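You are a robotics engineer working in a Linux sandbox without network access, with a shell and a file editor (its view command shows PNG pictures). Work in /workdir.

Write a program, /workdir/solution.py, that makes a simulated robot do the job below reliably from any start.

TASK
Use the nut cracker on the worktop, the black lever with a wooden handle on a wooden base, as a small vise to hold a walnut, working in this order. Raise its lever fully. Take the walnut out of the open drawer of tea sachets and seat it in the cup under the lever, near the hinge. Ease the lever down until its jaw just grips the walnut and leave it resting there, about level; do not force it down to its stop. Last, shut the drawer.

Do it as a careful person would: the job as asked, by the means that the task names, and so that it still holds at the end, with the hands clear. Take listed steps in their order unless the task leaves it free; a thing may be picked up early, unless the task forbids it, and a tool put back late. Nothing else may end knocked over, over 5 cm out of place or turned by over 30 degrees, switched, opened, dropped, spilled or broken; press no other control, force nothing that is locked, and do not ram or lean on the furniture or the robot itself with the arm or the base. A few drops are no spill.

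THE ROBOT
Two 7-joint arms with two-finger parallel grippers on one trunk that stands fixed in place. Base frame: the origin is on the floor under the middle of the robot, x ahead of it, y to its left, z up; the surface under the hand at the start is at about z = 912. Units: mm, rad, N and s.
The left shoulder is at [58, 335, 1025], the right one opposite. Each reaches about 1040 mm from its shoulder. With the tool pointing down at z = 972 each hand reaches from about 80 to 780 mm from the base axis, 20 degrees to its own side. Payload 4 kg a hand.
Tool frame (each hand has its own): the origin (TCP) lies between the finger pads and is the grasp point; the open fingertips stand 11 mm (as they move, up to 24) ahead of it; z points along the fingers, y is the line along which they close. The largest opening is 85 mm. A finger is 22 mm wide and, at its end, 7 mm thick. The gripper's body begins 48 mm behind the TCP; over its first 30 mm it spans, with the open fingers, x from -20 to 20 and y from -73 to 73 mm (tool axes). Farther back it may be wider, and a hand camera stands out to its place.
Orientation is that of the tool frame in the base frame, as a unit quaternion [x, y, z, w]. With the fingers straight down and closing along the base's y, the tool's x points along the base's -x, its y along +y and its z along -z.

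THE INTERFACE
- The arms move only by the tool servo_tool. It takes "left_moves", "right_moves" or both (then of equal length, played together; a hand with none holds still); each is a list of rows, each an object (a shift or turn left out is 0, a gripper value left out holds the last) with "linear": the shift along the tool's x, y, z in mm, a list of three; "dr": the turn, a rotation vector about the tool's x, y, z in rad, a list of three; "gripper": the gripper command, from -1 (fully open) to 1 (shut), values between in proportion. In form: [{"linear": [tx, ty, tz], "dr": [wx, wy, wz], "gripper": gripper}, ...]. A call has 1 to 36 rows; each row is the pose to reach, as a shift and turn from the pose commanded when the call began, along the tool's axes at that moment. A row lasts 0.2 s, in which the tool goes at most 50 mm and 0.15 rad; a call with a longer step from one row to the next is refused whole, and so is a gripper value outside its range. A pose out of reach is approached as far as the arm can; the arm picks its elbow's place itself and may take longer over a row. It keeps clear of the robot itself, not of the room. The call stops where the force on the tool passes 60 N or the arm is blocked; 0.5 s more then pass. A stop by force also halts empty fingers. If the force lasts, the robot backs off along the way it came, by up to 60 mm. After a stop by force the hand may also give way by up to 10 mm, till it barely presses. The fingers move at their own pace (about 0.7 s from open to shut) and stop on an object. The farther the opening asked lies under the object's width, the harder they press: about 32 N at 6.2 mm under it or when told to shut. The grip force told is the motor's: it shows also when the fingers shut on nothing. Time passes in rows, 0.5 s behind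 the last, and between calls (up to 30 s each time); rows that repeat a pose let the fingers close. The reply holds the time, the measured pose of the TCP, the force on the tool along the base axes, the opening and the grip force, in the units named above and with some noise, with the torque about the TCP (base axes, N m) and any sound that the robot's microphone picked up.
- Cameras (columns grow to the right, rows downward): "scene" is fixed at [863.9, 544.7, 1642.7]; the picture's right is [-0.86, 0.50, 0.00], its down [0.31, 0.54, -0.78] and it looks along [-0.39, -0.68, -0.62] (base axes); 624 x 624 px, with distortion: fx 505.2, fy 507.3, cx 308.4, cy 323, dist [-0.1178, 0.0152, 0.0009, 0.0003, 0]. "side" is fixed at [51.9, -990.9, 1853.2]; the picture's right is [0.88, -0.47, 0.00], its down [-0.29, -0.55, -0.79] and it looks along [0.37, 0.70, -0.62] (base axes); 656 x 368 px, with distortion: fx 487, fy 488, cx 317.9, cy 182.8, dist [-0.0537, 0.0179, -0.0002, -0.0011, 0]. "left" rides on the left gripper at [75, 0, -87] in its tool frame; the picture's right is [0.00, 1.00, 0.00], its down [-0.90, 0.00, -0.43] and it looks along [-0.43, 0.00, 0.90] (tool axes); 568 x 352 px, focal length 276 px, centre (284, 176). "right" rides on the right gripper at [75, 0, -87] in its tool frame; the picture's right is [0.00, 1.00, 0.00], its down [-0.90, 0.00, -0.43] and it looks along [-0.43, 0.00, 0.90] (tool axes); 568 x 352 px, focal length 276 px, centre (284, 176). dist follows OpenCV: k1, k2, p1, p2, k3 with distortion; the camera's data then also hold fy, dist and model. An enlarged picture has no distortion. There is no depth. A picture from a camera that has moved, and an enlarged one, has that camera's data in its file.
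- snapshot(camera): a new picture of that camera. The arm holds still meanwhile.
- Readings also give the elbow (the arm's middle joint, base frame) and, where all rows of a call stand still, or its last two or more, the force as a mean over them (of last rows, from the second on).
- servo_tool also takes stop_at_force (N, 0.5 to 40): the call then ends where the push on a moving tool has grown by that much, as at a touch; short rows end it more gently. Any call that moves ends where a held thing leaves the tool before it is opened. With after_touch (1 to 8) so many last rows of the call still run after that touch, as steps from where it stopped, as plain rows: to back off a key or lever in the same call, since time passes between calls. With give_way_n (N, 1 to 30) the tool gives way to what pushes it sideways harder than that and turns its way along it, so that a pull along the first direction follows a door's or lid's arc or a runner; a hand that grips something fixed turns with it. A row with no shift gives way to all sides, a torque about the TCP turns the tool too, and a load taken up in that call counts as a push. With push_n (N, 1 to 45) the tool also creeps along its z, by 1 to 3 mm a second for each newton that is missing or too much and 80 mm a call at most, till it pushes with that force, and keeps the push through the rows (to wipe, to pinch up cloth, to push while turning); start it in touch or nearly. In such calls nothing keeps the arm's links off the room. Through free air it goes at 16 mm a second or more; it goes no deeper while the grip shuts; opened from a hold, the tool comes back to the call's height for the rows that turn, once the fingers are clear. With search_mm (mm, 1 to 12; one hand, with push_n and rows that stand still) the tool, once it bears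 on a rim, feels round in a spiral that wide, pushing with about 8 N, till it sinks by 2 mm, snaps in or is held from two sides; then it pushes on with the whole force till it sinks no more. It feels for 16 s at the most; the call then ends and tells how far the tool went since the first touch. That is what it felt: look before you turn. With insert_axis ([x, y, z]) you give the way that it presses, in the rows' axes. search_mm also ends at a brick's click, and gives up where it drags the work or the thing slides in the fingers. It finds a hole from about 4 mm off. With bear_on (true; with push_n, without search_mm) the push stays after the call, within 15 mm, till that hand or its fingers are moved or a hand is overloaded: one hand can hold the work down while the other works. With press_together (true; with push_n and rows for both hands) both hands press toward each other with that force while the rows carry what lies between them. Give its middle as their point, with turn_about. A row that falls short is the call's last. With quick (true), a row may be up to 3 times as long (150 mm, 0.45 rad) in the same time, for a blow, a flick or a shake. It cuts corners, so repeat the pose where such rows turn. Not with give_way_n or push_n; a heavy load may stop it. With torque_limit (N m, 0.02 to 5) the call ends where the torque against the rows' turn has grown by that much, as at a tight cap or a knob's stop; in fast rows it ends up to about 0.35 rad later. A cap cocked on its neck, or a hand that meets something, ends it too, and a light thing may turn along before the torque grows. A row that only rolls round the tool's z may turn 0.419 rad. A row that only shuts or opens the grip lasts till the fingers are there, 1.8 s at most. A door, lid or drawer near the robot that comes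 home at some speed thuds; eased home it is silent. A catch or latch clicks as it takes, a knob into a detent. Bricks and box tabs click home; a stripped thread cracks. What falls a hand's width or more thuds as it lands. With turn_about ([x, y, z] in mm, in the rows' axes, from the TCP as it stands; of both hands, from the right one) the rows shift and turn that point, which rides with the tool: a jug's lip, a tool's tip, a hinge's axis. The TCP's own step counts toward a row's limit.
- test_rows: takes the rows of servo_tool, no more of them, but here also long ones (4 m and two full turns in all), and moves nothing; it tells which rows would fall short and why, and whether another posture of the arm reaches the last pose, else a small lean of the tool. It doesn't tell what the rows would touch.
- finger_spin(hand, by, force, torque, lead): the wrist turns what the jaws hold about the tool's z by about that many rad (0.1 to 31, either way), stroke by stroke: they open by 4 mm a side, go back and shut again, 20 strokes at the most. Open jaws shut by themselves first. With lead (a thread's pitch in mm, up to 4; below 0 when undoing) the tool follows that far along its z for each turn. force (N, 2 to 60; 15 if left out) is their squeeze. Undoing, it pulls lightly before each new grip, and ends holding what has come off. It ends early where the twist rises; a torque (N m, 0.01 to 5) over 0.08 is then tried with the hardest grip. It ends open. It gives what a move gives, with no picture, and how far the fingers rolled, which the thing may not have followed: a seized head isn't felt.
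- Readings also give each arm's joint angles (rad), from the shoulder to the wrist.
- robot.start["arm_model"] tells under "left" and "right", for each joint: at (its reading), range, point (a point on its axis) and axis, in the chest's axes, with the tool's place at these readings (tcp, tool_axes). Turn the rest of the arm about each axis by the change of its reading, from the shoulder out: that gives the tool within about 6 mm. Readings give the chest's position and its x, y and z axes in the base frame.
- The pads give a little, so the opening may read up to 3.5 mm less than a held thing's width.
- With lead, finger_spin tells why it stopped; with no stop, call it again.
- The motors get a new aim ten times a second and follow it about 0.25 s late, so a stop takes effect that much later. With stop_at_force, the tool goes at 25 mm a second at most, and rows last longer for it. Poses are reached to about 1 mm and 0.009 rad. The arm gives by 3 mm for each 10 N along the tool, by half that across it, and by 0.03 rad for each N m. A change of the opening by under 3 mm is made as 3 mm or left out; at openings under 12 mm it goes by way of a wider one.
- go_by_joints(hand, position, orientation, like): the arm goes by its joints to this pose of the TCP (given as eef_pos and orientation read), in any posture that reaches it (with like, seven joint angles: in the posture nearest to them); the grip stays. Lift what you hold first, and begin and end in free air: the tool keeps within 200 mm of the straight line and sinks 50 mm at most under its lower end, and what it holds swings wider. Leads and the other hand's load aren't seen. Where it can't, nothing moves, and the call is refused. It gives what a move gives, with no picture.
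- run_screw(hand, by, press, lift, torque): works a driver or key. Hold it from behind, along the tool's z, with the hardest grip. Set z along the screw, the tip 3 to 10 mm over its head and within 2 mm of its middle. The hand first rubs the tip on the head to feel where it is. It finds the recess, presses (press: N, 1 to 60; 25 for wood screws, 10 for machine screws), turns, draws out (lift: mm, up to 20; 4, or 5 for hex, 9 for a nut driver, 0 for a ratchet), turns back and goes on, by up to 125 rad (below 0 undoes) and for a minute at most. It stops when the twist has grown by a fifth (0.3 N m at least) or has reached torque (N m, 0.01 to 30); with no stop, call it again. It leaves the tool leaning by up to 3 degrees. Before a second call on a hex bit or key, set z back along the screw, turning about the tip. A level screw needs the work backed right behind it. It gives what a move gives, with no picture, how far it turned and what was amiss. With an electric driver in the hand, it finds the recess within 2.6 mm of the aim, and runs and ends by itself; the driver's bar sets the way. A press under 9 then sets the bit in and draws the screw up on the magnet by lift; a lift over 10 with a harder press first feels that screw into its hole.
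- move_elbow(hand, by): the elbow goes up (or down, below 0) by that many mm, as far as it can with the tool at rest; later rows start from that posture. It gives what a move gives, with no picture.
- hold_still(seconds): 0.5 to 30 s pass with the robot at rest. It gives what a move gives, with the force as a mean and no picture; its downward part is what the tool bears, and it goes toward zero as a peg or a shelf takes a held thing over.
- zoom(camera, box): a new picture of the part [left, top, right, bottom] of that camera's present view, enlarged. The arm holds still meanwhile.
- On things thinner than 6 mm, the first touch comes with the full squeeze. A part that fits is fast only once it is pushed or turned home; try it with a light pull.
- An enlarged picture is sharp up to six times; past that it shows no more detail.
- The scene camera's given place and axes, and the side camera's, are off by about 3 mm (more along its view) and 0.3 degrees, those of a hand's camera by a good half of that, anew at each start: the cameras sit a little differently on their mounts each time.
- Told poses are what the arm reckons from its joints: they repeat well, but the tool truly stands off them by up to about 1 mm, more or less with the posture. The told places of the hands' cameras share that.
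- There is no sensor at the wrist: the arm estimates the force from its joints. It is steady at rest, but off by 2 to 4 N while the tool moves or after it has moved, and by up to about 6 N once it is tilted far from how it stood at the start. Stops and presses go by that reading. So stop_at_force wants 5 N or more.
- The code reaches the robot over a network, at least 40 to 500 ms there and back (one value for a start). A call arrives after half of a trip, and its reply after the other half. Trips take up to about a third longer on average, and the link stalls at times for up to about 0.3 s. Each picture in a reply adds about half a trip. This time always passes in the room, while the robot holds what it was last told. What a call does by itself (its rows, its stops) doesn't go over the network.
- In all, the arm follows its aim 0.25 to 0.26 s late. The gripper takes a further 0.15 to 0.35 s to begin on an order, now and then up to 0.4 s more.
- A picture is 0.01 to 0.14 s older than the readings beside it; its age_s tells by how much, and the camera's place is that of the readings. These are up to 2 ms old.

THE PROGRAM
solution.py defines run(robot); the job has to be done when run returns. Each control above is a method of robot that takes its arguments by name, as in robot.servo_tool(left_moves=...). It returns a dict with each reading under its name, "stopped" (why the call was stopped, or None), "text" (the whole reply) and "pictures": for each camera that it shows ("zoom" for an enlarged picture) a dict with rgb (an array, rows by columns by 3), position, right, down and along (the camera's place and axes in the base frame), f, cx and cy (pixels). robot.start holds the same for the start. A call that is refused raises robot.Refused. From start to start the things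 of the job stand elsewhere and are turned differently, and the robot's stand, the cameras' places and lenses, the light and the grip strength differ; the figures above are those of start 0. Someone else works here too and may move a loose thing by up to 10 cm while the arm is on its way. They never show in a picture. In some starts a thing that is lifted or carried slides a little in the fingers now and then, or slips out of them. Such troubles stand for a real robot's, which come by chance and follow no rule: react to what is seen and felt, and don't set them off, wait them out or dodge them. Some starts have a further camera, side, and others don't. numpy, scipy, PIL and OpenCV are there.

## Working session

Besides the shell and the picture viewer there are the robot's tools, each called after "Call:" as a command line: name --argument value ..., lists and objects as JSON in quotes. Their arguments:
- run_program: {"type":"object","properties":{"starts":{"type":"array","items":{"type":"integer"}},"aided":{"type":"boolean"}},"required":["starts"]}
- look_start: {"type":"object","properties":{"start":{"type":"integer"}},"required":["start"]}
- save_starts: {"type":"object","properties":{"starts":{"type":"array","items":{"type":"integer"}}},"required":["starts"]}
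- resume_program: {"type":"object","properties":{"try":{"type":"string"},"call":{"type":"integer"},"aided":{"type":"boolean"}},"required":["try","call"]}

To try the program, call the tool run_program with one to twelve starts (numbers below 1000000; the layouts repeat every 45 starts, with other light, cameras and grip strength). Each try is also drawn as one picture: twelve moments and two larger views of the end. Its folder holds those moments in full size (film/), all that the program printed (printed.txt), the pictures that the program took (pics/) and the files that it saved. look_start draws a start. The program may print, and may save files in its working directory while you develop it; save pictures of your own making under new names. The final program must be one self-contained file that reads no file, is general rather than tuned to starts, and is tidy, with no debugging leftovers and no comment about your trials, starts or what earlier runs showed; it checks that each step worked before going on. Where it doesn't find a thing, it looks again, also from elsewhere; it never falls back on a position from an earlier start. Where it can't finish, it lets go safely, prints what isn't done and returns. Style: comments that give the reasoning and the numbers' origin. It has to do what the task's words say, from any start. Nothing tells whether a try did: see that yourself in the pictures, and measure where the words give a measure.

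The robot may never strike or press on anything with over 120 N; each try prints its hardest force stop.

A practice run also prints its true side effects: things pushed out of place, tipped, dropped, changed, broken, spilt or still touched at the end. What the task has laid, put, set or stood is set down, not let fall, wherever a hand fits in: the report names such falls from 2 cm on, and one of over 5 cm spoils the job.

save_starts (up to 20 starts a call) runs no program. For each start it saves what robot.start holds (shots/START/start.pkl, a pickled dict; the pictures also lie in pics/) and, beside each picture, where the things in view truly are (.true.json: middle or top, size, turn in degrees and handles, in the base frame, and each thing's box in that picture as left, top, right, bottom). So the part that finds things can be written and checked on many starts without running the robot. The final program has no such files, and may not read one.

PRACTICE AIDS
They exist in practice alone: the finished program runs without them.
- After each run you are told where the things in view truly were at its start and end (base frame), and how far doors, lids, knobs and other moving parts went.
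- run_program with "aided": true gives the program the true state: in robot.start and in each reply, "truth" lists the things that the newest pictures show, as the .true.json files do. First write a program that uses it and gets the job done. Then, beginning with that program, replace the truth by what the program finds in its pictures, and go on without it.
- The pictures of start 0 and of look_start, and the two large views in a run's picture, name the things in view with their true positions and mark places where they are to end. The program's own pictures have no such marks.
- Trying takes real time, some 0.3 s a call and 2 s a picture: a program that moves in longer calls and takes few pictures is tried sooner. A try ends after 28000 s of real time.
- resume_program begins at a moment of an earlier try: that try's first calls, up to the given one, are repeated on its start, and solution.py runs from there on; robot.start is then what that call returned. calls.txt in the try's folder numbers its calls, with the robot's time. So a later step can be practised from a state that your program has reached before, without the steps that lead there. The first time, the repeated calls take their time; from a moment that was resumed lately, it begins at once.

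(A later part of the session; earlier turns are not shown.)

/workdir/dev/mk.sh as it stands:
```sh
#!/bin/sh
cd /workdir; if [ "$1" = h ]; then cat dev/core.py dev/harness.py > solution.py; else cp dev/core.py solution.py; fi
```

```bash
cd /workdir; sed -n 1,520p dev/core.py
```

```text
"""Clamp a walnut in the nut cracker, then shut the drawer that it came from.

The right arm does the work, and the left one is drawn back to make room for it. The cracker and the
drawer are found by matching simple solid models of them to the pictures. Every step begins with a
look and ends with a check, so a step that goes wrong can let go and simply begin again.

Lengths are in mm and angles in degrees. The sizes of the things were measured in pictures of them;
those of the robot come from its description and its joint model.
"""
import cv2
import numpy as np
from scipy.spatial import ConvexHull
from scipy.spatial.transform import Rotation

X, Y, Z = np.eye(3)
WORKTOP = 912.0
NUT = 15.5  # the walnut's radius
TRIES = 5  # for each step


class Setback(Exception):
    """An attempt at a step has failed."""


def require(condition, otherwise):
    if not condition:
        raise Setback(otherwise)


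# ------------------------------------------------------------------------------------------ geometry

def length(vector):
    return np.linalg.norm(vector, axis=-1)


def unit(vector):
    return np.asarray(vector, float) / length(vector)[..., None]


def turn(axis, degrees):
    return Rotation.from_rotvec(unit(axis) * np.radians(degrees)).as_matrix()


def bearing(vector):
    return np.degrees(np.arctan2(vector[1], vector[0]))


def frame(z, x):
    """Axes (as columns) with this z, and an x as near to the given one as it can be."""
    z = unit(z)
    x = unit(x - z * (x @ z))
    return np.stack([x, np.cross(z, x), z], 1)


def ring(count):
    angle = np.arange(count) * 2 * np.pi / count
    return np.stack([np.cos(angle), np.sin(angle)], 1)


def grid(radius, spacing):
    """A level square of points round the origin."""
    steps = np.arange(-radius, radius + 0.1, spacing)
    return np.stack(np.meshgrid(steps, steps, [0]), -1).reshape(-1, 3)


def box(x0, x1, y0, y1, z0, z1, bevel=0.0):
    """A convex solid is kept as the list of its corners."""
    corners = np.array([[x, y, z] for x in (x0, x1) for y in (y0, y1) for z in (z0, z1)], float)
    inward = np.sign(corners.mean(0) - corners) * bevel
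    return np.concatenate([corners + inward * (1 - axis) for axis in (X, Y, Z)]) if bevel else corners


def rod(radius, z0, z1):
    return np.array([[radius * c, radius * s, z] for z in (z0, z1) for c, s in ring(16)])


def skin(solids):
    """Points on the surfaces of the solids, one to a cell of 8 mm."""
    weights = np.array([[i, j, 16 - i - j] for i in range(17) for j in range(17 - i)]) / 16
    points = np.concatenate([(weights @ solid[ConvexHull(solid).simplices]).reshape(-1, 3) for solid in solids])
    return points[np.unique(points // 8, axis=0, return_index=True)[1]]


def depth_to(solid, eye, rays):
    """How far each ray runs before it meets the solid (infinity if it misses)."""
    faces = ConvexHull(solid).equations
    slope = rays @ faces[:, :3].T
    reach = -(faces[:, :3] @ eye + faces[:, 3]) / np.where(np.abs(slope) < 1e-9, 1e-9, slope)
    enter, leave = np.where(slope < 0, reach, 0).max(-1), np.where(slope < 0, np.inf, reach).min(-1)
    return np.where(enter < leave, enter, np.inf)


# ------------------------------------------------------------------------------------------ the hand

OPEN = 85.0
SHOULDER = np.array([58.0, -335.0, 1025.0])
UPPER_ARM, FOREARM, WRIST_TO_TCP = 421.0, 314.0, 309.0
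CAMERA = np.array([75.0, 0.0, -87.0])
CAMERA_AXES = turn(Y, -25.6)  # it looks along [-0.43, 0, 0.90]; its x is the picture's up
# Knuckles, housing, wrist, cable boss, camera and camera bracket, in the tool frame.
HAND_BODY = [box(-20, 20, -70, 70, -100, -60), rod(40, -145, -85), rod(45, -330, -145),
             box(-50, -28, -20, 20, -125, -85), box(62, 97, -14, 14, -116, -81), box(35, 77, -46, 46, -168, -140)]


def fingertip(width):
    """How far the fingertips stand ahead of the TCP: they swing on an arc, from 11 (open) to 24 (shut)."""
    return 11 + 13 * np.sqrt(max(0.0, 1 - (width / OPEN) ** 2))


def finger_solids(width):
    end, inner = fingertip(width), width / 2
    pad = np.r_[box(-11, 11, inner, inner + 7, end - 8, end), box(-11, 11, inner, inner + 14, end - 40, end - 14)]
    link = np.r_[box(-19, 19, inner - 2, inner + 24, end - 45, end - 36), box(-20, 20, 5, 73, -65, -60)]
    return [part * [1, side, 1] for side in (1, -1) for part in (pad, link)]


def leaning(toward, tilt, camera_behind=False):
    """Tool axes with the fingers tilted from straight down toward a level direction, closing level."""
    axes = turn(np.cross(toward, Z), tilt) @ frame(-Z, toward)
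    return axes @ turn(Z, 180) if camera_behind else axes


def viewpoint(target, direction, distance, up):
    """The tool pose from which the hand's camera sees the target along this direction."""
    axes = frame(direction, up) @ CAMERA_AXES.T
    return target - distance * unit(direction) - axes @ CAMERA, axes


def elbow_up(position, axes):
    """The right arm's joint angles for a pose, with the elbow straight above the line to the wrist."""
    wrist = position - WRIST_TO_TCP * axes[:, 2] - SHOULDER
    bend = np.arccos(np.clip((wrist @ wrist - UPPER_ARM ** 2 - FOREARM ** 2) / (2 * UPPER_ARM * FOREARM), -1, 0.99))
    pan = np.arctan2(wrist[1], wrist[0])
    dip = np.arctan2(length(wrist[:2]), wrist[2]) - np.arctan2(FOREARM * np.sin(bend), UPPER_ARM + FOREARM * np.cos(bend))
    twist, nod, roll = (Rotation.from_euler("ZY", [pan, dip + bend]).inv() * Rotation.from_matrix(axes)).as_euler("ZYZ")
    return np.array([pan, dip, 0, bend, -twist, nod, -roll % (2 * np.pi) - np.pi])


def tool_axes(joints):
    """The tool's axes at these joint angles: the joints turn about z and y by turns."""
    axes = np.eye(3)
    for axis, angle in zip((Z, Y, -Z, Y, -Z, Y, -Z), np.degrees(joints)):
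        axes = axes @ turn(axis, angle)
    return axes @ turn(Z, 180)


# ------------------------------------------------------------------------------------------ pictures

# Colours are kept as logarithms (of brightness, red / green and green / blue), and only their differences
# between neighbouring spots are used for the cracker and the drawer: exposure and colour cast drop out.
# Brightness counts less, as shadows change it too.
BRIGHT, RED, YELLOW = np.diag([0.4, 1, 1])
WARM = (RED + YELLOW) / 2 ** 0.5


class View:
    """A picture with its camera. What lies outside it or behind the fingers reads as NaN."""

    def __init__(self, picture, fingers=(), mount_error=0.0):
        self.focal = picture["f"]
        # The half pixel moves the origin from the first pixel's corner to its middle.
        lens = np.array([[self.focal, 0, picture["cx"] - 0.5],
                         [0, picture.get("fy", self.focal), picture["cy"] - 0.5], [0, 0, 1]])
        # The blur and the 5 grey levels keep the grain of dark spots from passing for colour.
        r, g, b = cv2.split(np.log(cv2.GaussianBlur(np.float32(picture["rgb"]), (0, 0), 1.0) + 5))
        self.colour = cv2.merge([(r + g + b) / 3, r - g, g - b])
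        if picture.get("dist") is not None:
            bent, lens = lens, lens * [0.9, 0.9, 1]  # a shorter lens keeps the corners in
            maps = cv2.initUndistortRectifyMap(bent, np.array(picture["dist"], float), None, lens, r.shape[::-1], cv2.CV_32FC1)
            self.colour = cv2.remap(self.colour, *maps, cv2.INTER_LINEAR, borderValue=(np.nan,) * 3)
        self.eye = np.array(picture["position"], float) - mount_error
        self.axes = np.array([picture["right"], picture["down"], picture["along"]], float)
        self.matrix = lens @ self.axes
        hidden = np.zeros(r.shape, np.uint8)
        for solid in fingers:
            rim = cv2.convexHull(self.pixels(solid).round().astype(np.int32))
            cv2.fillConvexPoly(hidden, rim, 1)
            cv2.polylines(hidden, [rim], True, 1, int(self.focal / 24))  # 2.5 mm to spare, 120 mm off
        self.colour[hidden > 0] = np.nan

    def pixels(self, points):
        scaled = (points - self.eye) @ self.matrix.T
        return scaled[..., :2] / np.maximum(scaled[..., 2:], 1.0)

    def at(self, points):
        """The colours at which points of the room appear."""
        pixels = np.float32(self.pixels(points)).reshape(len(points), -1, 2)
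        return cv2.remap(self.colour, pixels, None, cv2.INTER_LINEAR, borderValue=(np.nan,) * 3).reshape(points.shape)


# -------------------------------------------------------------------------------------------- models

class Thing:
    """A model whose state is x, y, heading and one joint. Its own x runs away from the robot, its y to
    the left, and its z is 0 on the worktop.

    solids() gives convex parts, each with the quality in which it exceeds what lies round it (None for
    a part that only hides others). contrasts() gives groups of point pairs: in each pair the first point
    should have more of the group's quality, which is scaled so that a clear difference is 1.
    """

    def __init__(self, *state):
        self.state = np.array(state, float)
        self.origin, self.axes, self.joint = np.r_[state[:2], WORKTOP], turn(Z, state[2]), state[3]
        self.rear, self.left = self.axes[:, 0], self.axes[:, 1]

    def shifted(self, change):
        return type(self)(*(self.state + change))

    def with_joint(self, joint):
        return type(self)(*self.state[:3], joint)

    def point(self, local):
        return self.origin + np.array(local, float) @ self.axes.T

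    def local(self, points):
        return (points - self.origin) @ self.axes


class Cracker(Thing):
    """The origin lies under the hinge, and the joint is the lever's angle over the level."""
    NAME = "nut cracker"
    TRAVEL = (-6, 80)
    MIDDLE = np.array([-115.0, 0, 0])
    STRAY = 130  # how far off a guess may be: somebody may have moved it by 10 cm
    HINGE = np.array([0, 0, 63.0])
    SEAT = np.array([-45.0, 0, 39.0])  # the middle of a walnut that lies in the cup
    BASE_TOP = 19.0
    HANDLE_RADIUS = 12.6

    def on_lever(self, local):
        return self.HINGE + np.array(local, float) @ turn(Y, self.joint).T

    def solids(self):
        return [(box(-262, 32, -49.5, 49.5, 0, self.BASE_TOP, 2.5), WARM),  # wooden base
                (box(-66, -23, -21, 21, 17, 32, 3), -BRIGHT),  # cup
                (box(-16, 15.5, 14, 21.5, 18, 75, 2), -BRIGHT),  # the hinge's two cheeks
                (box(-16, 15.5, -21.5, -14, 18, 75, 2), -BRIGHT),
                (self.on_lever(box(-152, 10, -10.5, 10.5, -7, 7, 1.5)), -BRIGHT),  # black bar
                (self.on_lever(rod(self.HANDLE_RADIUS, -252, -152)[:, ::-1]), BRIGHT)]  # wooden handle

    def contrasts(self):
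        run = np.linspace(-200, 15, 6)
        bar = [self.on_lever([-r, 0, 0]) for r in (0, 45, 90, 135)]
        handle = [self.on_lever([-r, 0, 0]) for r in (170, 192, 214, 236)]
        # Wood beside grey worktop on three sides, black iron in the middle, a pale handle on the bar.
        return [(WARM / 0.35, [([x, 38, 19], [x, 75, 0]) for x in run]),
                (WARM / 0.35, [([x, -38, 19], [x, -75, 0]) for x in run]),
                (WARM / 0.35, [([18, y, 19], [x, y, 0]) for x in (55, 80) for y in (-38, 38)]),
                (BRIGHT / 0.35, [([x, y, 0], [x, y / 6, 30]) for x in (-55, -30, 0) for y in (-75, 75)]),
                (BRIGHT / 0.35, [([x, y, 0], p) for p, x, y in zip(bar, run[::-1], (75, -75, 75, -75))]),
                (BRIGHT / 0.35, list(zip(handle, bar[::-1])))]


class Drawer(Thing):
    """The origin lies on the worktop's edge over the drawer's middle, and the joint is how far it is out."""
    NAME = "drawer"
    TRAVEL = (0, 340)
    MIDDLE = np.array([-100.0, 0, 0])
    STRAY = 35  # it is built in, so only the error of the wide search counts
    FACE = 20.5  # x of the front's face when shut
    SACHETS = -161.0  # z of their tops

    def solids(self):
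        out = -self.joint * X
        return [(box(self.FACE, 40, -139, 139, -180, -75, 1.5) + out, -WARM),  # blue front
                (box(40, 500, 113, 123, -165, -96) + out, BRIGHT),  # side walls, front wall, floor
                (box(40, 500, -123, -113, -165, -96) + out, BRIGHT),
                (box(40, 50, -113, 113, -165, -96) + out, None),
                (box(40, 500, -113, 113, -170, -163) + out, None),
                (box(0, 600, -600, 600, -44, -1), None),  # the worktop, with its wooden edge
                (box(40, 600, -600, 600, -88, -44), None),  # the rail under it
                (box(28.5, 600, -600, 600, -1, 0), -WARM)]  # its grey top

    def contrasts(self):
        rows = np.array([72, 118, 153, 199]) - self.joint
        across = (-120, -60, 0, 60, 120)
        # Red sachets between green and darker ones, wood behind the blue front, and the worktop's edge.
        return [(RED / 0.6, [([x, 15, -162], [x, 57, -162]) for x in rows]),
                (RED / 0.8, [([x, -57, -162], [x, 85, -162]) for x in rows]),
                (YELLOW / 0.7, [([x, 72, -162], [x, -72, -162]) for x in rows]),
                (WARM / 1.0, [([60 - self.joint, y * 0.8, -96], [30 - self.joint, y, -78]) for y in across]),
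                (WARM / 0.3, [([16, 3 * y, 0], [50, 3 * y, 0]) for y in across])]


class Pads(Thing):
    """The open finger pads, with the shift along the tool's axes by which they seem out of place."""

    def __init__(self, position, axes, shift=(0, 0, 0)):
        self.position, self.axes, self.state = position, axes, np.array(shift, float)
        self.origin = position + axes @ self.state

    def shifted(self, change):
        return Pads(self.position, self.axes, self.state + change)

    def solids(self):
        dark_face, lit_edge = box(-10, 11.6, 42.7, 42.8, -28, 9.2), box(11.5, 11.6, 43.6, 49.4, -27.4, 9.2)
        return [(part * [1, side, 1], quality) for side in (1, -1)
                for part, quality in ((dark_face, -BRIGHT), (lit_edge, BRIGHT))]


# ------------------------------------------------------------------------------------ finding things

def search(views, guess, span, swing, allowed=None):
    """Try every place within span and every heading within swing of the guess, in steps of 7 mm and
    5 degrees. Gives the three best (thing, score); a view that shows all contrasts adds 1 to a score."""
    step = 7.0
    count = int(2 * span / step) + 1
    corner = guess.point(guess.MIDDLE) - [span, span, 0]
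    tests = [(quality, np.array(pairs, float) - guess.MIDDLE) for quality, pairs in guess.contrasts()]
    images = [[np.float32(view.colour @ quality) for quality, _ in tests] for view in views]

    def probe(view, image, point):
        # A model point sweeps a level plane as the place varies, so one warp reads it for all places.
        warp = view.matrix @ np.stack([step * X, step * Y, corner + point - view.eye], 1)
        return cv2.warpPerspective(image, warp, (count, count), borderValue=np.nan,
                                   flags=cv2.WARP_INVERSE_MAP | cv2.INTER_NEAREST)

    def mark(view, image, pairs):
        gap = np.array([probe(view, image, p) - probe(view, image, q) for p, q in pairs])
        return mean_seen(gap.clip(-1, 1), 0, 0.6 * len(pairs)).clip(0.02)

    headings, scores = guess.state[2] + np.arange(-swing, swing + 1, 5), []
    for heading in headings:
        # The product asks for all contrasts at once: a wooden edge alone is no cracker.
        marks = [[mark(view, image, pairs @ turn(Z, heading).T) for image, (_, pairs) in zip(own, tests)]
                 for view, own in zip(views, images)]
        scores.append(cv2.GaussianBlur((np.prod(marks, 1) ** (2 / len(tests))).sum(0), (0, 0), 0.8))
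    places = corner + step * np.dstack([*np.meshgrid(range(count), range(count)), np.zeros((count, count))])
    scores = np.array(scores) * (allowed(places) if allowed else 1)
    found = []
    for _ in range(3):
        k, row, column = np.unravel_index(scores.argmax(), scores.shape)
        origin = places[row, column] - turn(Z, headings[k]) @ guess.MIDDLE
        found.append((type(guess)(*origin[:2], headings[k], guess.joint), scores[k, row, column]))
        scores[np.abs(headings - headings[k]) <= 20, max(row - 5, 0):row + 6, max(column - 5, 0):column + 6] = 0
    return found


def mean_seen(values, axis, least):
    """The mean of what is in view; with fewer than least values the missing ones count as 0."""
    seen = np.isfinite(values)
    return np.where(seen, values, 0).sum(axis) / np.maximum(seen.sum(axis), least)


def outline(view, thing):
    """Points on the visible outlines of the thing's parts. Gives a function that places them for any
    state, and for each the outward direction, the quality to look for and the size of a pixel there."""
    solids = [(thing.point(solid), quality) for solid, quality in thing.solids()]
    found, first = [], 0
    for owner, (solid, quality) in enumerate(solids):
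        if quality is not None:
            hull = ConvexHull(solid)
            spacing = length(solid.mean(0) - view.eye) / 70  # about 4 pixels
            facing = hull.equations @ np.r_[view.eye, 1] > 0
            # The outline runs where a face toward the camera meets one that is turned away.
            for face, beside in zip(hull.simplices[facing], hull.neighbors[facing]):
                for k in np.flatnonzero(~facing[beside]):
                    i, j = np.delete(face, k)
                    normal = unit(np.cross(solid[i] - view.eye, solid[j] - view.eye))
                    normal *= np.sign(normal @ (solid[i] - solid.mean(0)))
                    n = round(length(solid[i] - solid[j]) / spacing)
                    found += [(owner, first + i, first + j, (t + 0.5) / n, *normal, *quality) for t in range(n)]
        first += len(solid)
    owners, ends, share, normals, qualities = np.split(np.array(found), [1, 3, 4, 7], 1)

    def place(other):
        corners = other.point(np.concatenate([solid for solid, _ in other.solids()]))[ends.astype(int)]
        return corners[:, 0] * (1 - share) + corners[:, 1] * share

    points = place(thing)
    distance = length(points - view.eye)
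    keep = np.isfinite(view.at(points)[:, 0])
    for other, (solid, quality) in enumerate(solids):
        # No edge shows behind another part, nor in front of a part of the same colour.
        alike = quality is not None and (qualities == quality).all(1)
        for margin in (-2, 2):
            depth = depth_to(solid, view.eye, unit(points + margin * normals - view.eye))
            keep &= (owners[:, 0] == other) | ~((depth < distance - 5) | (np.isfinite(depth) & alike))
    return (lambda other: place(other)[keep]), normals[keep], qualities[keep], distance[keep] / view.focal


def edge_strength(view, points, strides, qualities, offsets):
    """How clearly (0 to 1) the quality falls outward, at these offsets in pixels from each point."""
    steps = (offsets[:, None] + [-1.25, 1.25]).ravel()
    colours = view.at(points[:, None] + steps[:, None] * strides[:, None])
    profile = np.einsum("pok,pk->po", colours, qualities).reshape(len(points), -1, 2)
    return np.tanh(np.nan_to_num(profile[..., 0] - profile[..., 1]).clip(0) / 0.25)


def settle(strength, offsets, slopes, doubt, spread, change):
    """The change of state that lays an outline on the edges near it. Each point is drawn to the edges
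    within about spread of it; slopes tell how the points move with the state, and doubt how far each
    number of the state may be off. A point with no edge near it pulls nothing."""
    for _ in range(12):
        pull = strength * np.exp(-0.5 * ((offsets - (slopes @ change)[:, None]) / spread) ** 2)
        total = pull.sum(1) + 1e-9
        weight = total / (total + 0.15)
        change = np.linalg.solve(slopes.T * weight @ slopes + np.diag(1 / np.square(doubt)),
                                 slopes.T @ (weight * (pull @ offsets) / total))
    return change


def fit(view, thing, doubt, spreads=(8, 4, 2, 1.2)):
    """Fit a model to the picture's edges, coarse to fine. Gives it with the support (0 to 1) that each
    point of its outline has there."""
    for spread in spreads:
        place, normals, qualities, pixel = outline(view, thing)
        if len(pixel) < 40:  # too little of it is in view
            return thing, np.zeros(1)
        points, strides = place(thing), normals * pixel[:, None]
        slopes = np.stack([((place(thing.shifted(0.1 * e)) - points) * normals).sum(1) / (0.1 * pixel)
                           for e in np.eye(len(doubt))], 1)
        offsets = np.arange(-3.5 * spread, 3.5 * spread + 0.1, 0.5)
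        strength = edge_strength(view, points, strides, qualities, offsets) ** 3  # favours the clear edges
        thing = thing.shifted(settle(strength, offsets, slopes, doubt, spread, np.zeros(len(doubt))))
    met = edge_strength(view, place(thing), strides, qualities, np.arange(-1, 1.1, 0.5)).max(1)
    return thing, (met / 0.6).clip(0, 1)


def locate(view, guess, joints=None):
    """The thing near the guess, or None. Given joints, the joint is measured too, starting from each."""
    def best(starts):
        # A sum over the outline, not a mean: a model earns nothing by slipping out of view.
        fits = [fit(view, start, (20, 20, 8, 0.01 if joints is None else 8)) for start in starts]
        return max(fits, key=lambda result: (result[1] - 0.6).sum())

    thing, support = best([guess] + [thing for thing, _ in search([view], guess, guess.STRAY, 30)])
    if joints is not None:
        thing, support = best([thing] + [thing.with_joint(joint) for joint in joints])
    return thing if support.mean() > 0.72 else None


def spokes(view, places, radii, count):
    """Colours on rings that face the camera round each place, and the two axes of each ring."""
    ahead = unit(places - view.eye)
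    across = unit(np.cross(ahead, view.axes[1]))
    disc = np.stack([across, np.cross(ahead, across)], -2)
    return view.at(places[:, None, None] + radii[:, None] * (ring(count) @ disc)[:, :, None]), disc


def shell_likeness(colour):
    """High for light brown. Grey and green have too little red, red sachets too much for their yellow."""
    light, red, yellow = np.moveaxis(colour, -1, 0)
    return 0.6 * light - 4 * (0.48 - red).clip(0) - 1.2 * (red - 0.75).clip(0) - 1.5 * (red - yellow - 0.15).clip(0)


def spot_walnut(view, places):
    """Which of the places holds a brown disc of the walnut's size, with how sure that is (0 to 1)."""
    if not len(places):
        return None, 0.0
    colours, _ = spokes(view, places, NUT + np.array([-11.5, -7.5, -4.5, 3, 5.5]), 24)
    like, (_, red, yellow) = shell_likeness(colours), np.moveaxis(colours[:, :, :3], -1, 0)
    # Five sixths of the inside have to be more like shell than the outside is, on all sides.
    inside = np.sort(like[..., :3].reshape(len(places), -1))[:, 12, None]
    brown = np.where(np.isfinite(red), (red > 0.27) & (yellow > 0.25) & (red - yellow < 0.4), np.nan)
    score = mean_seen(np.tanh((inside - like[..., 3:].mean(-1)) / 0.2), 1, 14) * mean_seen(brown, (1, 2), 54) ** 2
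    place = places[score.argmax()]
    # Its middle comes from a slightly oval outline laid on the edge of the shell.
    offsets = np.arange(-8, 8.1, 0.5)
    colours, disc = spokes(view, place[None], NUT + np.arange(-9, 9.1, 0.5), 48)
    like = shell_likeness(colours[0])
    strength = np.tanh(np.nan_to_num(like[:, :-4] - like[:, 4:]).clip(0) / 0.4) ** 2
    c, s = ring(48).T
    slopes, change = np.stack([c, s, np.ones(48), c * c - s * s, 2 * c * s], 1), np.zeros(5)
    for spread in (3, 2, 1.5):
        change = settle(strength, offsets, slopes, (3, 3, 0.15, 0.3, 0.3), spread, change)
    return place + change[:2] @ disc[0], score.max()


# ------------------------------------------------------------------------------------------- the arm

def hand_pose(reading, hand):
    return np.array(reading[hand + "_eef_pos"]), Rotation.from_quat(reading[hand + "_orientation"]).as_matrix()


def fingers_of(reading, hand):
    position, axes = hand_pose(reading, hand)
    return [position + solid @ axes.T for solid in finger_solids(reading[hand + "_width"])]


class Arm:
    """The right arm and its camera. A pose is a pair of position and axes."""

    def __init__(self, robot):
        self.robot, self.reading = robot, robot.start
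        self.mount_error = np.zeros(3)  # of the camera's told place, along the tool's axes

    @property
    def pose(self):
        return hand_pose(self.reading, "right")

    @property
    def width(self):
        return self.reading["right_width"]

    def servo(self, poses, width=None, step=35.0, hold=0, **options):
        """Pass through the poses on straight lines, step mm to a row. Tells whether the move was stopped."""
        path = [self.pose]
        for position, axes in poses:
            here, turned = path[-1]
            twist = Rotation.from_matrix(turned.T @ axes).as_rotvec()
            n = int(max(length(position - here) / step, length(twist) / 0.13)) + 1  # a row may turn 0.15 rad
            path += [(here + (position - here) * k / n, turned @ Rotation.from_rotvec(twist * k / n).as_matrix())
                     for k in range(1, n + 1)]
        path += path[-1:] * hold
        for first in range(0, len(path) - 1, 36):
            here, turned = path[first]
            rows = [{"linear": (turned.T @ (position - here)).tolist(),
                     "dr": Rotation.from_matrix(turned.T @ axes).as_rotvec().tolist()}
                    for position, axes in path[first + 1:first + 37]]
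            if width is not None:
                rows[0]["gripper"] = float(1 - 2 * width / OPEN)
            self.reading = self.robot.servo_tool(right_moves=rows, **options)
            if self.reading["stopped"]:
                return True
        return False

    def move(self, *poses, **options):
        """A move that has to arrive."""
```

```bash
cd /workdir; sed -n 520,1000p dev/core.py
```

```text
        """A move that has to arrive."""
        require(not self.servo(poses, **options), self.reading["stopped"])
        require(length(self.pose[0] - poses[-1][0]) < 15, "the arm fell short")

    def swing(self, position, axes):
        """A long way through free air. Going by the joints unwinds the arm for the work there, but lets the
        tool bow out by up to 200 mm. So the way is cut into stages of half a radian, each of which ends on
        the straight line; that leaves a bow of about 10 mm."""
        origin, first, last = self.pose[0], np.array(self.reading["right_joint angles"]), elbow_up(position, axes)
        stages = int(np.abs(last - first)[:6].max() / 0.5) + 1  # the last joint only rolls the tool
        for share in np.arange(1, stages + 1) / stages:
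            place, joints = origin + share * (position - origin), first + share * (last - first)
            try:
                self.reading = self.robot.go_by_joints(hand="right", position=place.tolist(), like=joints.tolist(),
                                                       orientation=Rotation.from_matrix(tool_axes(joints)).as_quat().tolist())
            except self.robot.Refused:
                self.move((place, tool_axes(joints)))
            require(not self.reading["stopped"], self.reading["stopped"])

    def grip(self, width):
        self.servo([self.pose], width=width, hold=1)

    def view(self, picture):
        return View(picture, fingers_of(self.reading, "right"), self.pose[1] @ self.mount_error)

    def look(self, around=None, radius=None):
        """The hand's view, or an enlarged one of a spot: that is exposed for the spot alone."""
        position, axes = self.pose
        if around is None:
            picture = self.robot.snapshot(camera="right")["pictures"]["right"]
        else:
            whole = self.robot.start["pictures"]["right"]
            up, right, ahead = ((around - position) @ axes - CAMERA) @ CAMERA_AXES
            size = np.array(whole["rgb"].shape[1::-1])
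            half = size * np.clip(radius * whole["f"] / ahead / size[1], 1 / 12, 1 / 2)
            middle = np.clip(size / 2 + whole["f"] * np.array([right, -up]) / ahead, half, size - half)
            part = np.r_[middle - half, middle + half].round().astype(int).tolist()
            picture = self.robot.zoom(camera="right", box=part)["pictures"]["zoom"]
        return self.view(picture)

    def calibrate(self):
        """The camera sits a few mm off its told place. The open pads show by how much."""
        picture = self.robot.snapshot(camera="right")["pictures"]["right"]
        pads, support = fit(View(picture), Pads(*self.pose), (1, 1, 1), (5, 2.5, 1.2))
        if support.mean() > 0.7:
            self.mount_error = pads.state
        return self.view(picture)


# ------------------------------------------------------------------------------------------- the job

class Job:
    def __init__(self, robot):
        self.robot, self.arm = robot, Arm(robot)
        self.cracker = self.drawer = None
        self.nut = None  # where the walnut was last seen or held
        self.in_hand = None  # while it is held, its middle in the tool frame

    # Looking

    def survey(self):
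        """Find the drawer and the cracker roughly, and draw the left arm back from over the drawer."""
        start = self.robot.start
        views = [View(picture, fingers_of(start, name) if name in ("left", "right") else ())
                 for name, picture in start["pictures"].items() if name != "side"]
        # The upper arm upright and the hand high and close: clear of the cupboards and of the right arm.
        tucked = Rotation.from_matrix(leaning(unit([1, -0.1, 0]), 12, camera_behind=True))
        self.robot.go_by_joints(hand="left", position=[365, 255, 1335], orientation=tucked.as_quat().tolist(),
                                like=[0.25, 0, 0, 0.9, 0, 2.0, 2.9])
        # The search covers all that lies within reach ahead of the robot, at any heading.
        self.drawer = self.find(Drawer(600, 0, 0, 250), views)
        self.cracker = self.find(Cracker(615, 0, 0, Cracker.TRAVEL[0]), views)
        self.arm.swing(*self.above_cracker())
        self.arm.grip(OPEN)
        self.cracker = locate(self.arm.calibrate(), self.cracker) or self.cracker

    def find(self, guess, views=()):
        """Search widely, in the given views and then from one lookout after another."""
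        on_worktop = (lambda places: self.drawer.local(places)[..., 0] > 40) if isinstance(guess, Cracker) else None
        for lookout in (None, 10, 40, -20):
            if lookout is not None:
                ahead = turn(Z, lookout) @ X
                self.arm.swing(SHOULDER + 280 * ahead + 260 * Z, leaning(ahead, 0, camera_behind=True))
                views = [self.arm.look(), View(self.robot.snapshot(camera="scene")["pictures"]["scene"])]
            if views:
                thing, score = search(views, guess, 500, 175, on_worktop)[0]
                if score > 0.55:
                    return thing
        raise Setback(f"the {guess.NAME} is not to be seen")

    def travel(self, position, axes):
        """Swing to a pose. From one side of the lever to the other the way leads round in front of it."""
        cracker = self.cracker
        sides = cracker.local(np.array([self.arm.pose[0], position]))[:, 1]
        if sides.min() < -60 and sides.max() > 60:
            self.arm.swing(cracker.point([-260, -60, 193]), leaning(unit(cracker.rear + cracker.left), 30))
        self.arm.swing(position, axes)

    def above_cracker(self):
        return viewpoint(self.cracker.point([-110, 0, 23]), 0.35 * self.cracker.rear - Z, 340, self.cracker.rear)

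    def beside_cracker(self):
        """The picture's long side is upright here, so that the whole lever shows at any angle."""
        cracker = self.cracker
        target = cracker.point([-70, 0, 93 + 0.8 * max(cracker.joint, 0)])
        return viewpoint(target, cracker.axes @ [-0.2, 1, -0.55], 300, cracker.rear)

    def see_cracker(self):
        """Measure the cracker's place and the lever's angle from the side."""
        for _ in range(3):
            self.travel(*self.beside_cracker())
            self.arm.grip(OPEN)
            guess = self.cracker
            seen = locate(self.arm.look(), guess, range(-6, 81, 7))
            self.cracker = seen or self.find(guess)
            # Far from where it was expected, it may have been only partly in view.
            if seen and length(seen.origin - guess.origin) < 40 and abs(seen.joint - guess.joint) < 20:
                return
        raise Setback("the nut cracker cannot be made out")

    def confirm_cracker(self):
        """A last look from where the hand is, before it closes in."""
        guess = self.cracker
        self.cracker = locate(self.arm.look(), guess) or guess
        require(length(self.cracker.origin - guess.origin) < 20, "the nut cracker has been moved")

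    def see_drawer(self, pose, joints):
        self.travel(*pose)
        self.arm.grip(OPEN)
        seen = locate(self.arm.look(), self.drawer, joints)
        self.drawer = seen or self.drawer
        return seen

    # The lever. Friction holds it at any angle. The cracker stands loose and slides under a few newtons,
    # so the hand follows the lever's arc closely and never holds the handle fast for long.

    def on_arc(self, angle, radius, above=0.0):
        """A point of the lever, or above it, with the lever at this angle."""
        return self.cracker.point(self.cracker.with_joint(angle).on_lever([-radius, 0, above]))

    def lift_handle(self):
        """Down on its stop the handle leaves no room for a finger under it: pinch it and lift it to 30 degrees."""
        arm, low = self.arm, self.cracker.joint

        def pinch(angle, back=0.0, up=0.0):
            axes = leaning(self.cracker.rear, 56 - (angle - low))  # the hand turns with the lever
            # The fingertips end 9 mm past the handle's axis, clear of the base.
            return self.on_arc(angle, 225) - (fingertip(24) - 9 + back) * axes[:, 2] + up * Z, axes

        arm.swing(*self.above_cracker())
        arm.move(pinch(low, 70, 30), width=50)
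        self.confirm_cracker()
        arm.move(pinch(low, 35), pinch(low), step=15)
        arm.grip(19)
        require(21 < arm.width < 28, "the fingers missed the handle")  # it is 25 mm thick
        arm.move(*[pinch(angle) for angle in np.linspace(low, 30, 12)[1:]])
        self.cracker = self.cracker.with_joint(30)
        arm.grip(50)
        position, axes = pinch(30, 45)
        arm.move(*[(position + self.cracker.axes @ [-10, y, 0], axes) for y in (0, -100)])

    def guide_lever(self, goal):
        """Lead the lever to an angle with the fingers open on both sides of the handle, coming from its
        right. Only one finger touches, so small errors cannot drag the cracker along."""
        arm, cracker, gap = self.arm, self.cracker, 40
        play = np.sign(goal - cracker.joint) * (gap / 2 - cracker.HANDLE_RADIUS)

        def fork(angle, shift=0.0, back=0.0):
            lever = cracker.axes @ turn(Y, angle)
            # Low down, the hand dips toward the handle so that its body stays over the worktop.
            axes = frame(lever @ turn(X, np.interp(angle, [28, 80], [-20, 0])) @ Y, lever[:, 0])
            return self.on_arc(angle, 195) - shift * axes[:, 1] - (fingertip(gap) - 18 + back) * axes[:, 2], axes

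        arm.move(fork(cracker.joint, back=70), width=gap)
        arm.move(fork(cracker.joint), step=20)
        # The last fifth goes slowly, since it may end on the lever's stop.
        angles = np.interp(np.arange(22), [0, 11, 21], [cracker.joint, goal + (cracker.joint - goal) / 5, goal])
        arm.move(*[fork(angle, play) for angle in angles], hold=2)
        self.cracker = cracker.with_joint(min(goal, Cracker.TRAVEL[1]))
        arm.move(fork(self.cracker.joint), fork(self.cracker.joint, back=70), step=25)

    def raise_lever(self):
        top = Cracker.TRAVEL[1]
        self.see_cracker()
        if self.cracker.joint < 20:
            self.lift_handle()
            self.see_cracker()
            require(self.cracker.joint > 20, "the lever did not come up")
        self.guide_lever(top + 1)  # a degree more makes up for the arm's give
        self.see_cracker()
        require(self.cracker.joint > top - 2.5, f"the lever stands at {self.cracker.joint:.0f} degrees")

    def lower_lever(self):
        """Lead the lever most of the way down, then ease it onto the walnut with the shut fingertips."""
        arm = self.arm
        self.see_cracker()
        if self.cracker.joint > 35:
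            self.guide_lever(28)
            self.see_cracker()
            require(self.cracker.joint < 35, "the lever did not come down")
        axes, radius = leaning(self.cracker.rear, 30), 220
        corner = axes @ [-11, 0, fingertip(0)]  # the fingertips' lowest edge

        def press(angle, above=0.0):
            return self.on_arc(angle, radius, Cracker.HANDLE_RADIUS + above) - corner, axes

        def angle_reached():
            x, _, z = self.cracker.local(arm.pose[0] + corner) - Cracker.HINGE
            return np.degrees(np.arctan2(z, -x) - Cracker.HANDLE_RADIUS / radius)

        angle = self.cracker.joint
        arm.swing(press(angle, 25)[0] - 130 * self.cracker.left, axes)
        arm.move(press(angle, 25), width=0)
        self.confirm_cracker()
        # At 10 degrees the jaw is still 8 mm over a walnut that it meets when level.
        arm.move(*[press(between) for between in np.linspace(angle + 1, min(angle + 1, 10), 8)], hold=2)
        # From there it goes 1 mm a row till it meets 6 N. The force reading wanders by up to 4 N, so only
        # a stop that comes twice at the same angle is the walnut.
        stops = [np.inf, angle_reached() + 1]
        while abs(stops[-1] - stops[-2]) > 0.4:
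            require(len(stops) < 9, "the touch on the walnut is not clear")
            path = [press(between) for between in np.arange(angle_reached(), Cracker.TRAVEL[0], -0.27)]
            stopped = arm.servo(path, stop_at_force=6)
            require(stopped and angle_reached() > Cracker.TRAVEL[0] + 1.2, "the jaw met no walnut")
            stops.append(angle_reached())
            arm.move(press(stops[-1], 5), hold=2)
        self.cracker = self.cracker.with_joint(stops[-1])
        position = press(stops[-1], 40)[0]
        arm.move((position, axes), (position + self.cracker.axes @ [0, -100, 40], axes))
        self.see_cracker()
        require(abs(self.cracker.joint) < 5, f"the lever rests at {self.cracker.joint:.0f} degrees")

    # The walnut

    def resting_places(self, around, radius):
        """Where the walnut's middle can lie near a point: in the drawer, or on the worktop and the cracker."""
        places = around * [1, 1, 0] + grid(radius, 3) + (WORKTOP + NUT) * Z
        x, y, _ = self.drawer.local(places).T
        if around[2] < WORKTOP:
            return places[(x > 60 - self.drawer.joint) & (x < 60) & (np.abs(y) < 102)] + Drawer.SACHETS * Z
        on_cracker = self.cracker.local(places)
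        on_base = (np.abs(on_cracker - Cracker.MIDDLE)[:, :2] < [147, 50]).all(1)
        places[on_base, 2] += Cracker.BASE_TOP
        places[length((on_cracker - Cracker.SEAT)[:, :2]) < 25, 2] = WORKTOP + Cracker.SEAT[2]
        return places[x > 0]

    def see_walnut(self, around, radius, least):
        """Look for the walnut round a point; least is how sure the sighting has to be."""
        nut, sureness = spot_walnut(self.arm.look(around, radius + 2 * NUT), self.resting_places(around, radius))
        if sureness > least:
            self.nut = nut
        return sureness > least

    def lookouts(self):
        """Spots to search for the walnut, each with a pose that looks onto it; the likeliest first."""
        drawer, cracker = self.drawer, self.cracker
        inside = drawer.point([-78, 0, Drawer.SACHETS + NUT])
        up = drawer.axes @ [0.25, 1, 0]
        spots = [(inside, viewpoint(inside, drawer.axes @ [0.05, 0.03, -1], 335, up)),
                 (inside + 40 * drawer.rear, viewpoint(inside + 40 * drawer.rear, drawer.axes @ [0.45, 0.3, -1], 335, up))]
        if self.nut is None:
            return spots
        # It has been dropped. The camera keeps 200 mm in front of the hinge, clear of the raised lever.
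        way = np.arange(0, drawer.local(cracker.origin)[1] - 180, -180)
        for spot in [self.nut] * int(drawer.local(self.nut)[0] > 0) + [drawer.point([x, y, 0]) for x in (100, 280) for y in way]:
            spot = np.r_[spot[:2], WORKTOP + NUT]
            sight = max(110, cracker.local(spot)[0] + 200) * cracker.rear - 310 * Z
            spots.append((spot, viewpoint(spot, sight, length(sight), cracker.rear)))
        return sorted(spots, key=lambda entry: length((entry[0] - self.nut)[:2]))

    def find_walnut(self):
        for spot, pose in self.lookouts():
            if spot[2] < WORKTOP:
                self.see_drawer(pose, self.drawer.joint + np.array([-20, 20]))
            else:
                self.travel(*pose)
                self.arm.grip(OPEN)
                self.cracker = locate(self.arm.look(), self.cracker) or self.cracker
            if self.see_walnut(spot, 115, 0.7):
                return
        raise Setback("the walnut is not to be seen")

    def grasp(self, axes, back=0.0, up=0.0):
        """The walnut's middle goes about 6 mm inside the pads' end and lower edge. The leaning fingers then
        reach 8 mm under it, so that it just meets the cup's floor before they meet the rim."""
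        if length(self.nut - self.cracker.point(Cracker.SEAT)) < 25:
            up += 3  # in the cup, the fingers have to shut over the rim
        return self.nut + up * Z - axes @ [-5.5, 0, fingertip(2 * NUT) - 6 + back], axes

    def plan_grasp(self, opening):
        """The lean of the hand that keeps it farthest from the drawer, the worktop and the cracker."""
        hand = skin(finger_solids(opening) + HAND_BODY)
        obstacles = [ConvexHull(thing.point(solid)) for thing in (self.drawer, self.cracker) for solid, _ in thing.solids()]
        # What the walnut lies on is left out: grasp() keeps the same distance from it at any lean.
        obstacles = [np.unique(hull.equations.round(6), axis=0) for hull in obstacles if hull.max_bound[2] > self.nut[2] - 8]
        options = []
        for heading in bearing(self.nut - SHOULDER) + np.arange(-70, 31, 5):
            for tilt in range(20, 61, 5):
                position, axes = self.grasp(leaning(turn(Z, heading) @ X, tilt))
                # With the arm 30 mm short of stretched, the elbow still has some bend in hand.
                if length(position - WRIST_TO_TCP * axes[:, 2] - SHOULDER) < UPPER_ARM + FOREARM - 30:
                    points = np.c_[position + hand @ axes.T, np.ones(len(hand))]
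                    room = min((points @ faces.T).max(1).min() for faces in obstacles)
                    # 15 mm of room is plenty. Beyond that, a pose like the one at the cup is preferred.
                    merit = min(room, 15) - 0.15 * abs(tilt - 47) - 0.01 * abs(heading - self.cracker.state[2])
                    options.append((merit, room, axes))
        require(options, "the walnut is out of reach")
        _, room, axes = max(options, key=lambda option: option[0])
        require(room > -2, "there is no room for the hand at the walnut")
        return axes

    def pick_walnut(self):
        arm, opening = self.arm, 50  # 9 mm to spare on each side
        axes = self.plan_grasp(opening)
        sightings = [self.nut]
        for back, up in ((90, 40), (45, 8)):
            arm.move(self.grasp(axes, back, up), width=opening, step=25)
            # The fingers hide part of its outline here, and there is little to mistake for it within 15 mm.
            require(self.see_walnut(self.nut, 15, 0.3), "the walnut is no longer there")
            sightings.append(self.nut)
        self.nut = np.median(sightings, 0)
        arm.servo([self.grasp(axes)], step=10, stop_at_force=10)
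        require(length(arm.pose[0] - self.grasp(axes)[0]) < 6, "the hand met something on its way to the walnut")
        arm.grip(22)  # 6 mm under its least width gives the full squeeze
        require(26 < arm.width < 43, "the fingers missed the walnut")
        position, axes = arm.pose
        self.in_hand = (self.nut - position) @ axes * [1, 0, 1]  # the jaws have centred it

    def carry(self, *stations, **options):
        """Take the walnut through pairs of a place for its middle and tool axes. Tells whether it was stopped."""
        stopped = self.arm.servo([(place - axes @ self.in_hand, axes) for place, axes in stations], **options)
        if stopped:
            self.arm.grip(22)
        position, axes = self.arm.pose
        self.nut = position + axes @ self.in_hand
        if self.arm.width < 26:
            self.in_hand = None
            raise Setback("the walnut slipped out of the fingers")
        return stopped

    def check_hold(self):
        """See whether the walnut has slid along the pads. The camera sees its slide across the line of sight,
        which is about level; the rest is felt when it is set down."""
        position, axes = self.arm.pose
        across = unit(np.cross(self.in_hand - CAMERA, Y))
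        places = position + (self.in_hand + np.arange(-12, 12.1)[:, None] * across) @ axes.T
        nut, sureness = spot_walnut(self.arm.look(self.nut, 3 * NUT), places)
        if sureness > 0.5:
            self.in_hand = (nut - position) @ axes * [1, 0, 1]

    def bring_walnut(self):
        """Carry it low, and only over the drawer and the worktop: it cannot fall far or to the floor."""
        drawer, axes = self.drawer, self.arm.pose[1]
        # At a tilt of 45 degrees or more the camera clears the raised lever.
        tilt = max(45, np.degrees(np.arccos(-axes[2, 2])))
        final = leaning(self.cracker.rear, tilt)
        twist = Rotation.from_matrix(final @ axes.T).as_rotvec()
        begun = Rotation.from_rotvec(0.25 * twist).as_matrix() @ axes
        height = 45  # the fingers then pass 13 mm over the cracker's base
        stations = [(self.nut + 20 * Z - 15 * axes[:, 2], axes)]
        if self.nut[2] < WORKTOP:
            # Up in front of the worktop's edge, then across that edge within the drawer's width.
            x, y = min(drawer.local(self.nut)[0], -68), np.clip(drawer.local(self.nut)[1], -40, 40)
            stations += [(drawer.point([x, y, -52]), axes), (drawer.point([x, y, height]), axes),
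                         (drawer.point([120, -30, height]), begun)]
        else:
            stations += [(np.r_[stations[0][0][:2], max(stations[0][0][2], WORKTOP + height)], axes)]
        require(not self.carry(*stations, step=20), self.arm.reading["stopped"])
        # The lever is approached from its front.
        x, y, _ = self.cracker.local(self.nut)
        before_cup = Cracker.SEAT + [-80, 0, 30]
        stations = [(self.cracker.point([min(x, before_cup[0]), np.clip(y, -110, 110), max(height + 10, self.nut[2] - WORKTOP)]), final)]
        require(not self.carry(*stations, step=25), self.arm.reading["stopped"])
        self.check_hold()
        require(not self.carry((self.cracker.point(before_cup), final), step=25), self.arm.reading["stopped"])

    def set_in_cup(self):
        arm = self.arm
        seen = locate(arm.look(), self.cracker)
        require(seen, "the cup is not where it was")
        self.cracker = seen
        seat, axes = seen.point(Cracker.SEAT), leaning(seen.rear, np.degrees(np.arccos(-arm.pose[1][2, 2])))
        require(not self.carry((seat + [0, 0, 30] - 50 * seen.rear, axes), (seat + 22 * Z, axes), step=15), arm.reading["stopped"])
        # Down at 1 mm a row until the walnut, or a fingertip on the cup's rim, touches.
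        self.carry((seat + 14 * Z, axes), step=4)
        self.carry((seat - 2 * Z, axes), step=1, stop_at_force=5)
        require(self.nut[2] < seat[2] + 15, "the walnut met something over the cup")
        # The fingers part slightly at first, so that they still steady it as it settles.
        self.in_hand = None
        arm.grip(arm.width + 4)
        arm.grip(46)
        position = arm.pose[0]
        arm.move((position + 6 * Z - 5 * seen.rear, axes), (position + 25 * Z - 60 * axes[:, 2], axes), step=15)
        self.confirm_cracker()
        require(self.see_walnut(self.cracker.point(Cracker.SEAT), 24, 0.6), "the walnut is not in the cup")

    def seated(self):
        return length(self.nut - self.cracker.point(Cracker.SEAT)) < 11

    def seat_walnut(self):
        self.find_walnut()
        if not self.seated():
            self.pick_walnut()
            self.bring_walnut()
            self.set_in_cup()
            require(self.seated(), "the walnut lies beside the cup's middle")
        position, axes = self.arm.pose
        self.arm.move((position + self.cracker.axes @ [-60, -130, 60], axes), width=60)

    # The drawer

    def shut_drawer(self):
        """Push its front with the shut fingertips. It draws itself in over the last 20 mm."""
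        arm = self.arm

        def in_front():
            return viewpoint(self.drawer.point([-93, 0, -122]), self.drawer.axes @ [0.45, 0.3, -1], 340, self.drawer.axes @ [0.7, 1, 0])

        def push(out, up=0.0):
            # The hand leans further as it goes, so that its body keeps clear of the worktop's edge.
            axes = leaning(self.drawer.axes @ unit([1, 0.6, 0]), np.interp(out, [30, 240], [50, 35]), camera_behind=True)
            # The spot lies right of the handle, and the fingertips' corner leads their middle by 7.5 mm.
            return self.drawer.point([Drawer.FACE - 7.5 - out, -92, up - 117]) - fingertip(0) * axes[:, 2], axes

        everywhere = range(0, Drawer.TRAVEL[1], 20)
        self.see_drawer(in_front(), everywhere)
        out = self.drawer.joint
        arm.swing(*push(max(out + 45, 120), up=130))  # 45 mm clears the handle on the way down
        arm.move(push(max(out + 45, 120)), width=0)
        arm.move(push(out + 15))
        if out > 40:
            arm.move(push(out - 10), step=5, hold=2)
            arm.move(push(30), step=14, hold=2)
        # It is home when the push is stopped where the shut front stands; a stiff one gets a firmer push.
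        for force in (12, 25, 40):
            stopped = arm.servo([push(8)], step=3, stop_at_force=force) or arm.servo([push(-15)], step=1, stop_at_force=force)
            out = (push(0)[0] - arm.pose[0]) @ self.drawer.rear
            if stopped and out < 8:
                break
        self.drawer = self.drawer.with_joint(max(out, 0))
        position, axes = arm.pose
        arm.move((position + self.drawer.axes @ [-80, 0, 20], axes), (position + self.drawer.axes @ [-160, 0, 180], axes))
        require(stopped and out < 8, "the drawer does not go home")
        self.see_drawer(in_front(), everywhere)
        require(self.drawer.joint < 20, "the drawer has come open again")

    def let_go(self):
        """Set down the walnut if it is held, open the fingers and back off to a safe height."""
        arm = self.arm
        position, axes = arm.pose
        if self.in_hand is not None:
            arm.servo([(np.r_[position[:2], WORKTOP + Drawer.SACHETS + NUT], axes)], step=3, stop_at_force=6)
            position = arm.pose[0]
            self.nut, self.in_hand = position + axes @ self.in_hand, None
        if arm.width > 15:  # shut fingers hold nothing, and may lack the room to open
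            arm.grip(max(arm.width, 50))
        back = position - 90 * axes[:, 2]
        arm.servo([(back, axes), (np.r_[back[:2], max(back[2], WORKTOP + 150)], axes)], step=20)


def run(robot):
    job = Job(robot)
    steps = [("find the nut cracker and the drawer", job.survey), ("raise the lever", job.raise_lever),
             ("seat the walnut in the cup", job.seat_walnut), ("ease the lever onto the walnut", job.lower_lever),
             ("shut the drawer", job.shut_drawer)]
    for done, (name, step) in enumerate(steps):
        for _ in range(TRIES):
            try:
                step()
                break
            except (Setback, robot.Refused) as setback:
                print(f"Could not {name} at this attempt: {setback}.")
                job.let_go()
        else:
            print("Not done: " + "; ".join(name for name, _ in steps[done:]) + ".")
            return
    print(f"Done: the lever rests on the walnut at {job.cracker.joint:.1f} degrees, and the drawer is shut.")
```

```bash
cd /workdir; cat dev/ed.py dev/sm.py dev/pv.py; ls runs; ls runs/012*
```

```text
class Ed:
    def __init__(s,f='/workdir/dev/core.py'): s.f=f; s.s=open(f).read()
    def __call__(s,a,b):
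        assert s.s.count(a)==1,(s.s.count(a),a); s.s=s.s.replace(a,b); open(s.f,'w').write(s.s)
    def between(s,a,z,b):
        assert s.s.count(a)==1,(s.s.count(a),a); i=s.s.index(a); j=s.s.index(z,i+1); s.s=s.s[:i]+b+s.s[j:]; open(s.f,'w').write(s.s)
import sys,re,glob
for d in sorted(sum([glob.glob('runs/'+a+'*') for a in sys.argv[1:]],[])):
    try: L=open(d+'/out.txt').read().split('\n')
    except FileNotFoundError: continue
    print('==',d[5:],end=' '); who=''; sup=[];sure=[]; notes=[]; cup=None
    for l in L:
        if l.startswith('  pic'): who=l.split()[0]+' '+l.split()[-1].split('.')[-1]+'<'+l.split()[-1].split('.')[0]
        elif l.startswith('    '):
            m=re.search(r'err (\S+) (\S+)',l); e=max(abs(float(m[1])),abs(float(m[2]))) if m else 0
            s=re.search(r'sup(\S+)',l); u=re.search(r'sure(\S+)',l); j=re.search(r'err.* j(\S+)',l)
            if s: sup.append(float(s[1]))
            if u: sure.append(float(u[1]))
            bad='NONE' in l or (e>4.5 and 'drawer' not in l) or e>9 or (s and float(s[1])<0.77) or (u and float(u[1])<0.76) or (j and abs(float(j[1]))>(1.2 if 'cracker' in l else 12))
            if bad: notes.append(who+':'+l[3:])
        elif l.startswith(('>>>','REF')) and 'Done' not in l: notes.append(l[:150])
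        elif l[:2] in('se','go'):
            if ('stopped' in l or 'block' in l) and 'as much as' not in l or ("['" in l and 'shut_drawer' not in l) : notes.append(re.sub(r' q\[.*?\]','',l)[:230])
    print('minsup %.2f minsure %.2f'%(min(sup or [0]),min(sure or [0])),[l[4:9]+l[41:47] for l in L if 'Done' in l or 'Not done' in l])
    for n in notes: print('     ',n)
import sys; sys.path.insert(0,'dev')
from off import *
import glob,json
from lib import loadpic
def pics(run):
    d='runs/'+run; L=json.load(open(d+'/log.json'))
    fs=[f for f in sorted(glob.glob(d+'/pics/*.png')) if not f.split('/')[-1].startswith('000')]
    out=[]
    for f,l in zip(fs,L):
        p=loadpic(f); p.update(l); p['position']=np.array(p['position']); p['mount']=np.array(p['mount']); out.append(p)
    return out
if __name__=='__main__':
    ims=[];lab=[]
    for a in sys.argv[1:]:
        run,idx=a.split(':'); P=pics(run)
        for i in eval('['+idx+']'):
            p=P[i]; T=p['truth']
            ims.append(overlay(p,[],pts=[(T['walnut']['centre'],(0,255,0))] if 'walnut' in T else [])); lab.append(f"{run[-3:]} {i} {p['tag']}")
            if 'walnut' in T and 'nut cracker lever' in T: print(run,i,'nut in cracker frame',tcr(T).local(np.array(T['walnut']['centre'])).round(1),{k:v for k,v in T['walnut'].items() if k in('size','turn','tilt')})
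    mosaic(ims,2 if len(ims)<=6 else 3,'dev/o.png',lab)
004_start0
005_start0
006_start0
007_start17
008_start50
008_start55
008_start65
008_start69
008_start73
008_start86
009_start86
010_start90
010_start91
011_start100
011_start101
011_start102
011_start103
011_start92
011_start93
011_start94
011_start95
011_start96
011_start97
011_start98
011_start99
012_start102
012_start103
012_start93
012_start95
012_start96
012_start98
runs/012_start102:
calls.txt
film
film.png
log.json
out.txt
pics
printed.txt
solution.py

runs/012_start103:
calls.txt
film
film.png
log.json
out.txt
pics
printed.txt
solution.py

runs/012_start93:
calls.txt
film
film.png
log.json
out.txt
pics
printed.txt
solution.py

runs/012_start95:
calls.txt
film
film.png
log.json
out.txt
pics
printed.txt
solution.py

runs/012_start96:
calls.txt
film
film.png
log.json
out.txt
pics
printed.txt
solution.py

runs/012_start98:
calls.txt
film
film.png
log.json
out.txt
pics
printed.txt
solution.py
```

```bash
cd /workdir; dev/mk.sh h; wc solution.py
```

```text
 1046  6892 55301 solution.py
```

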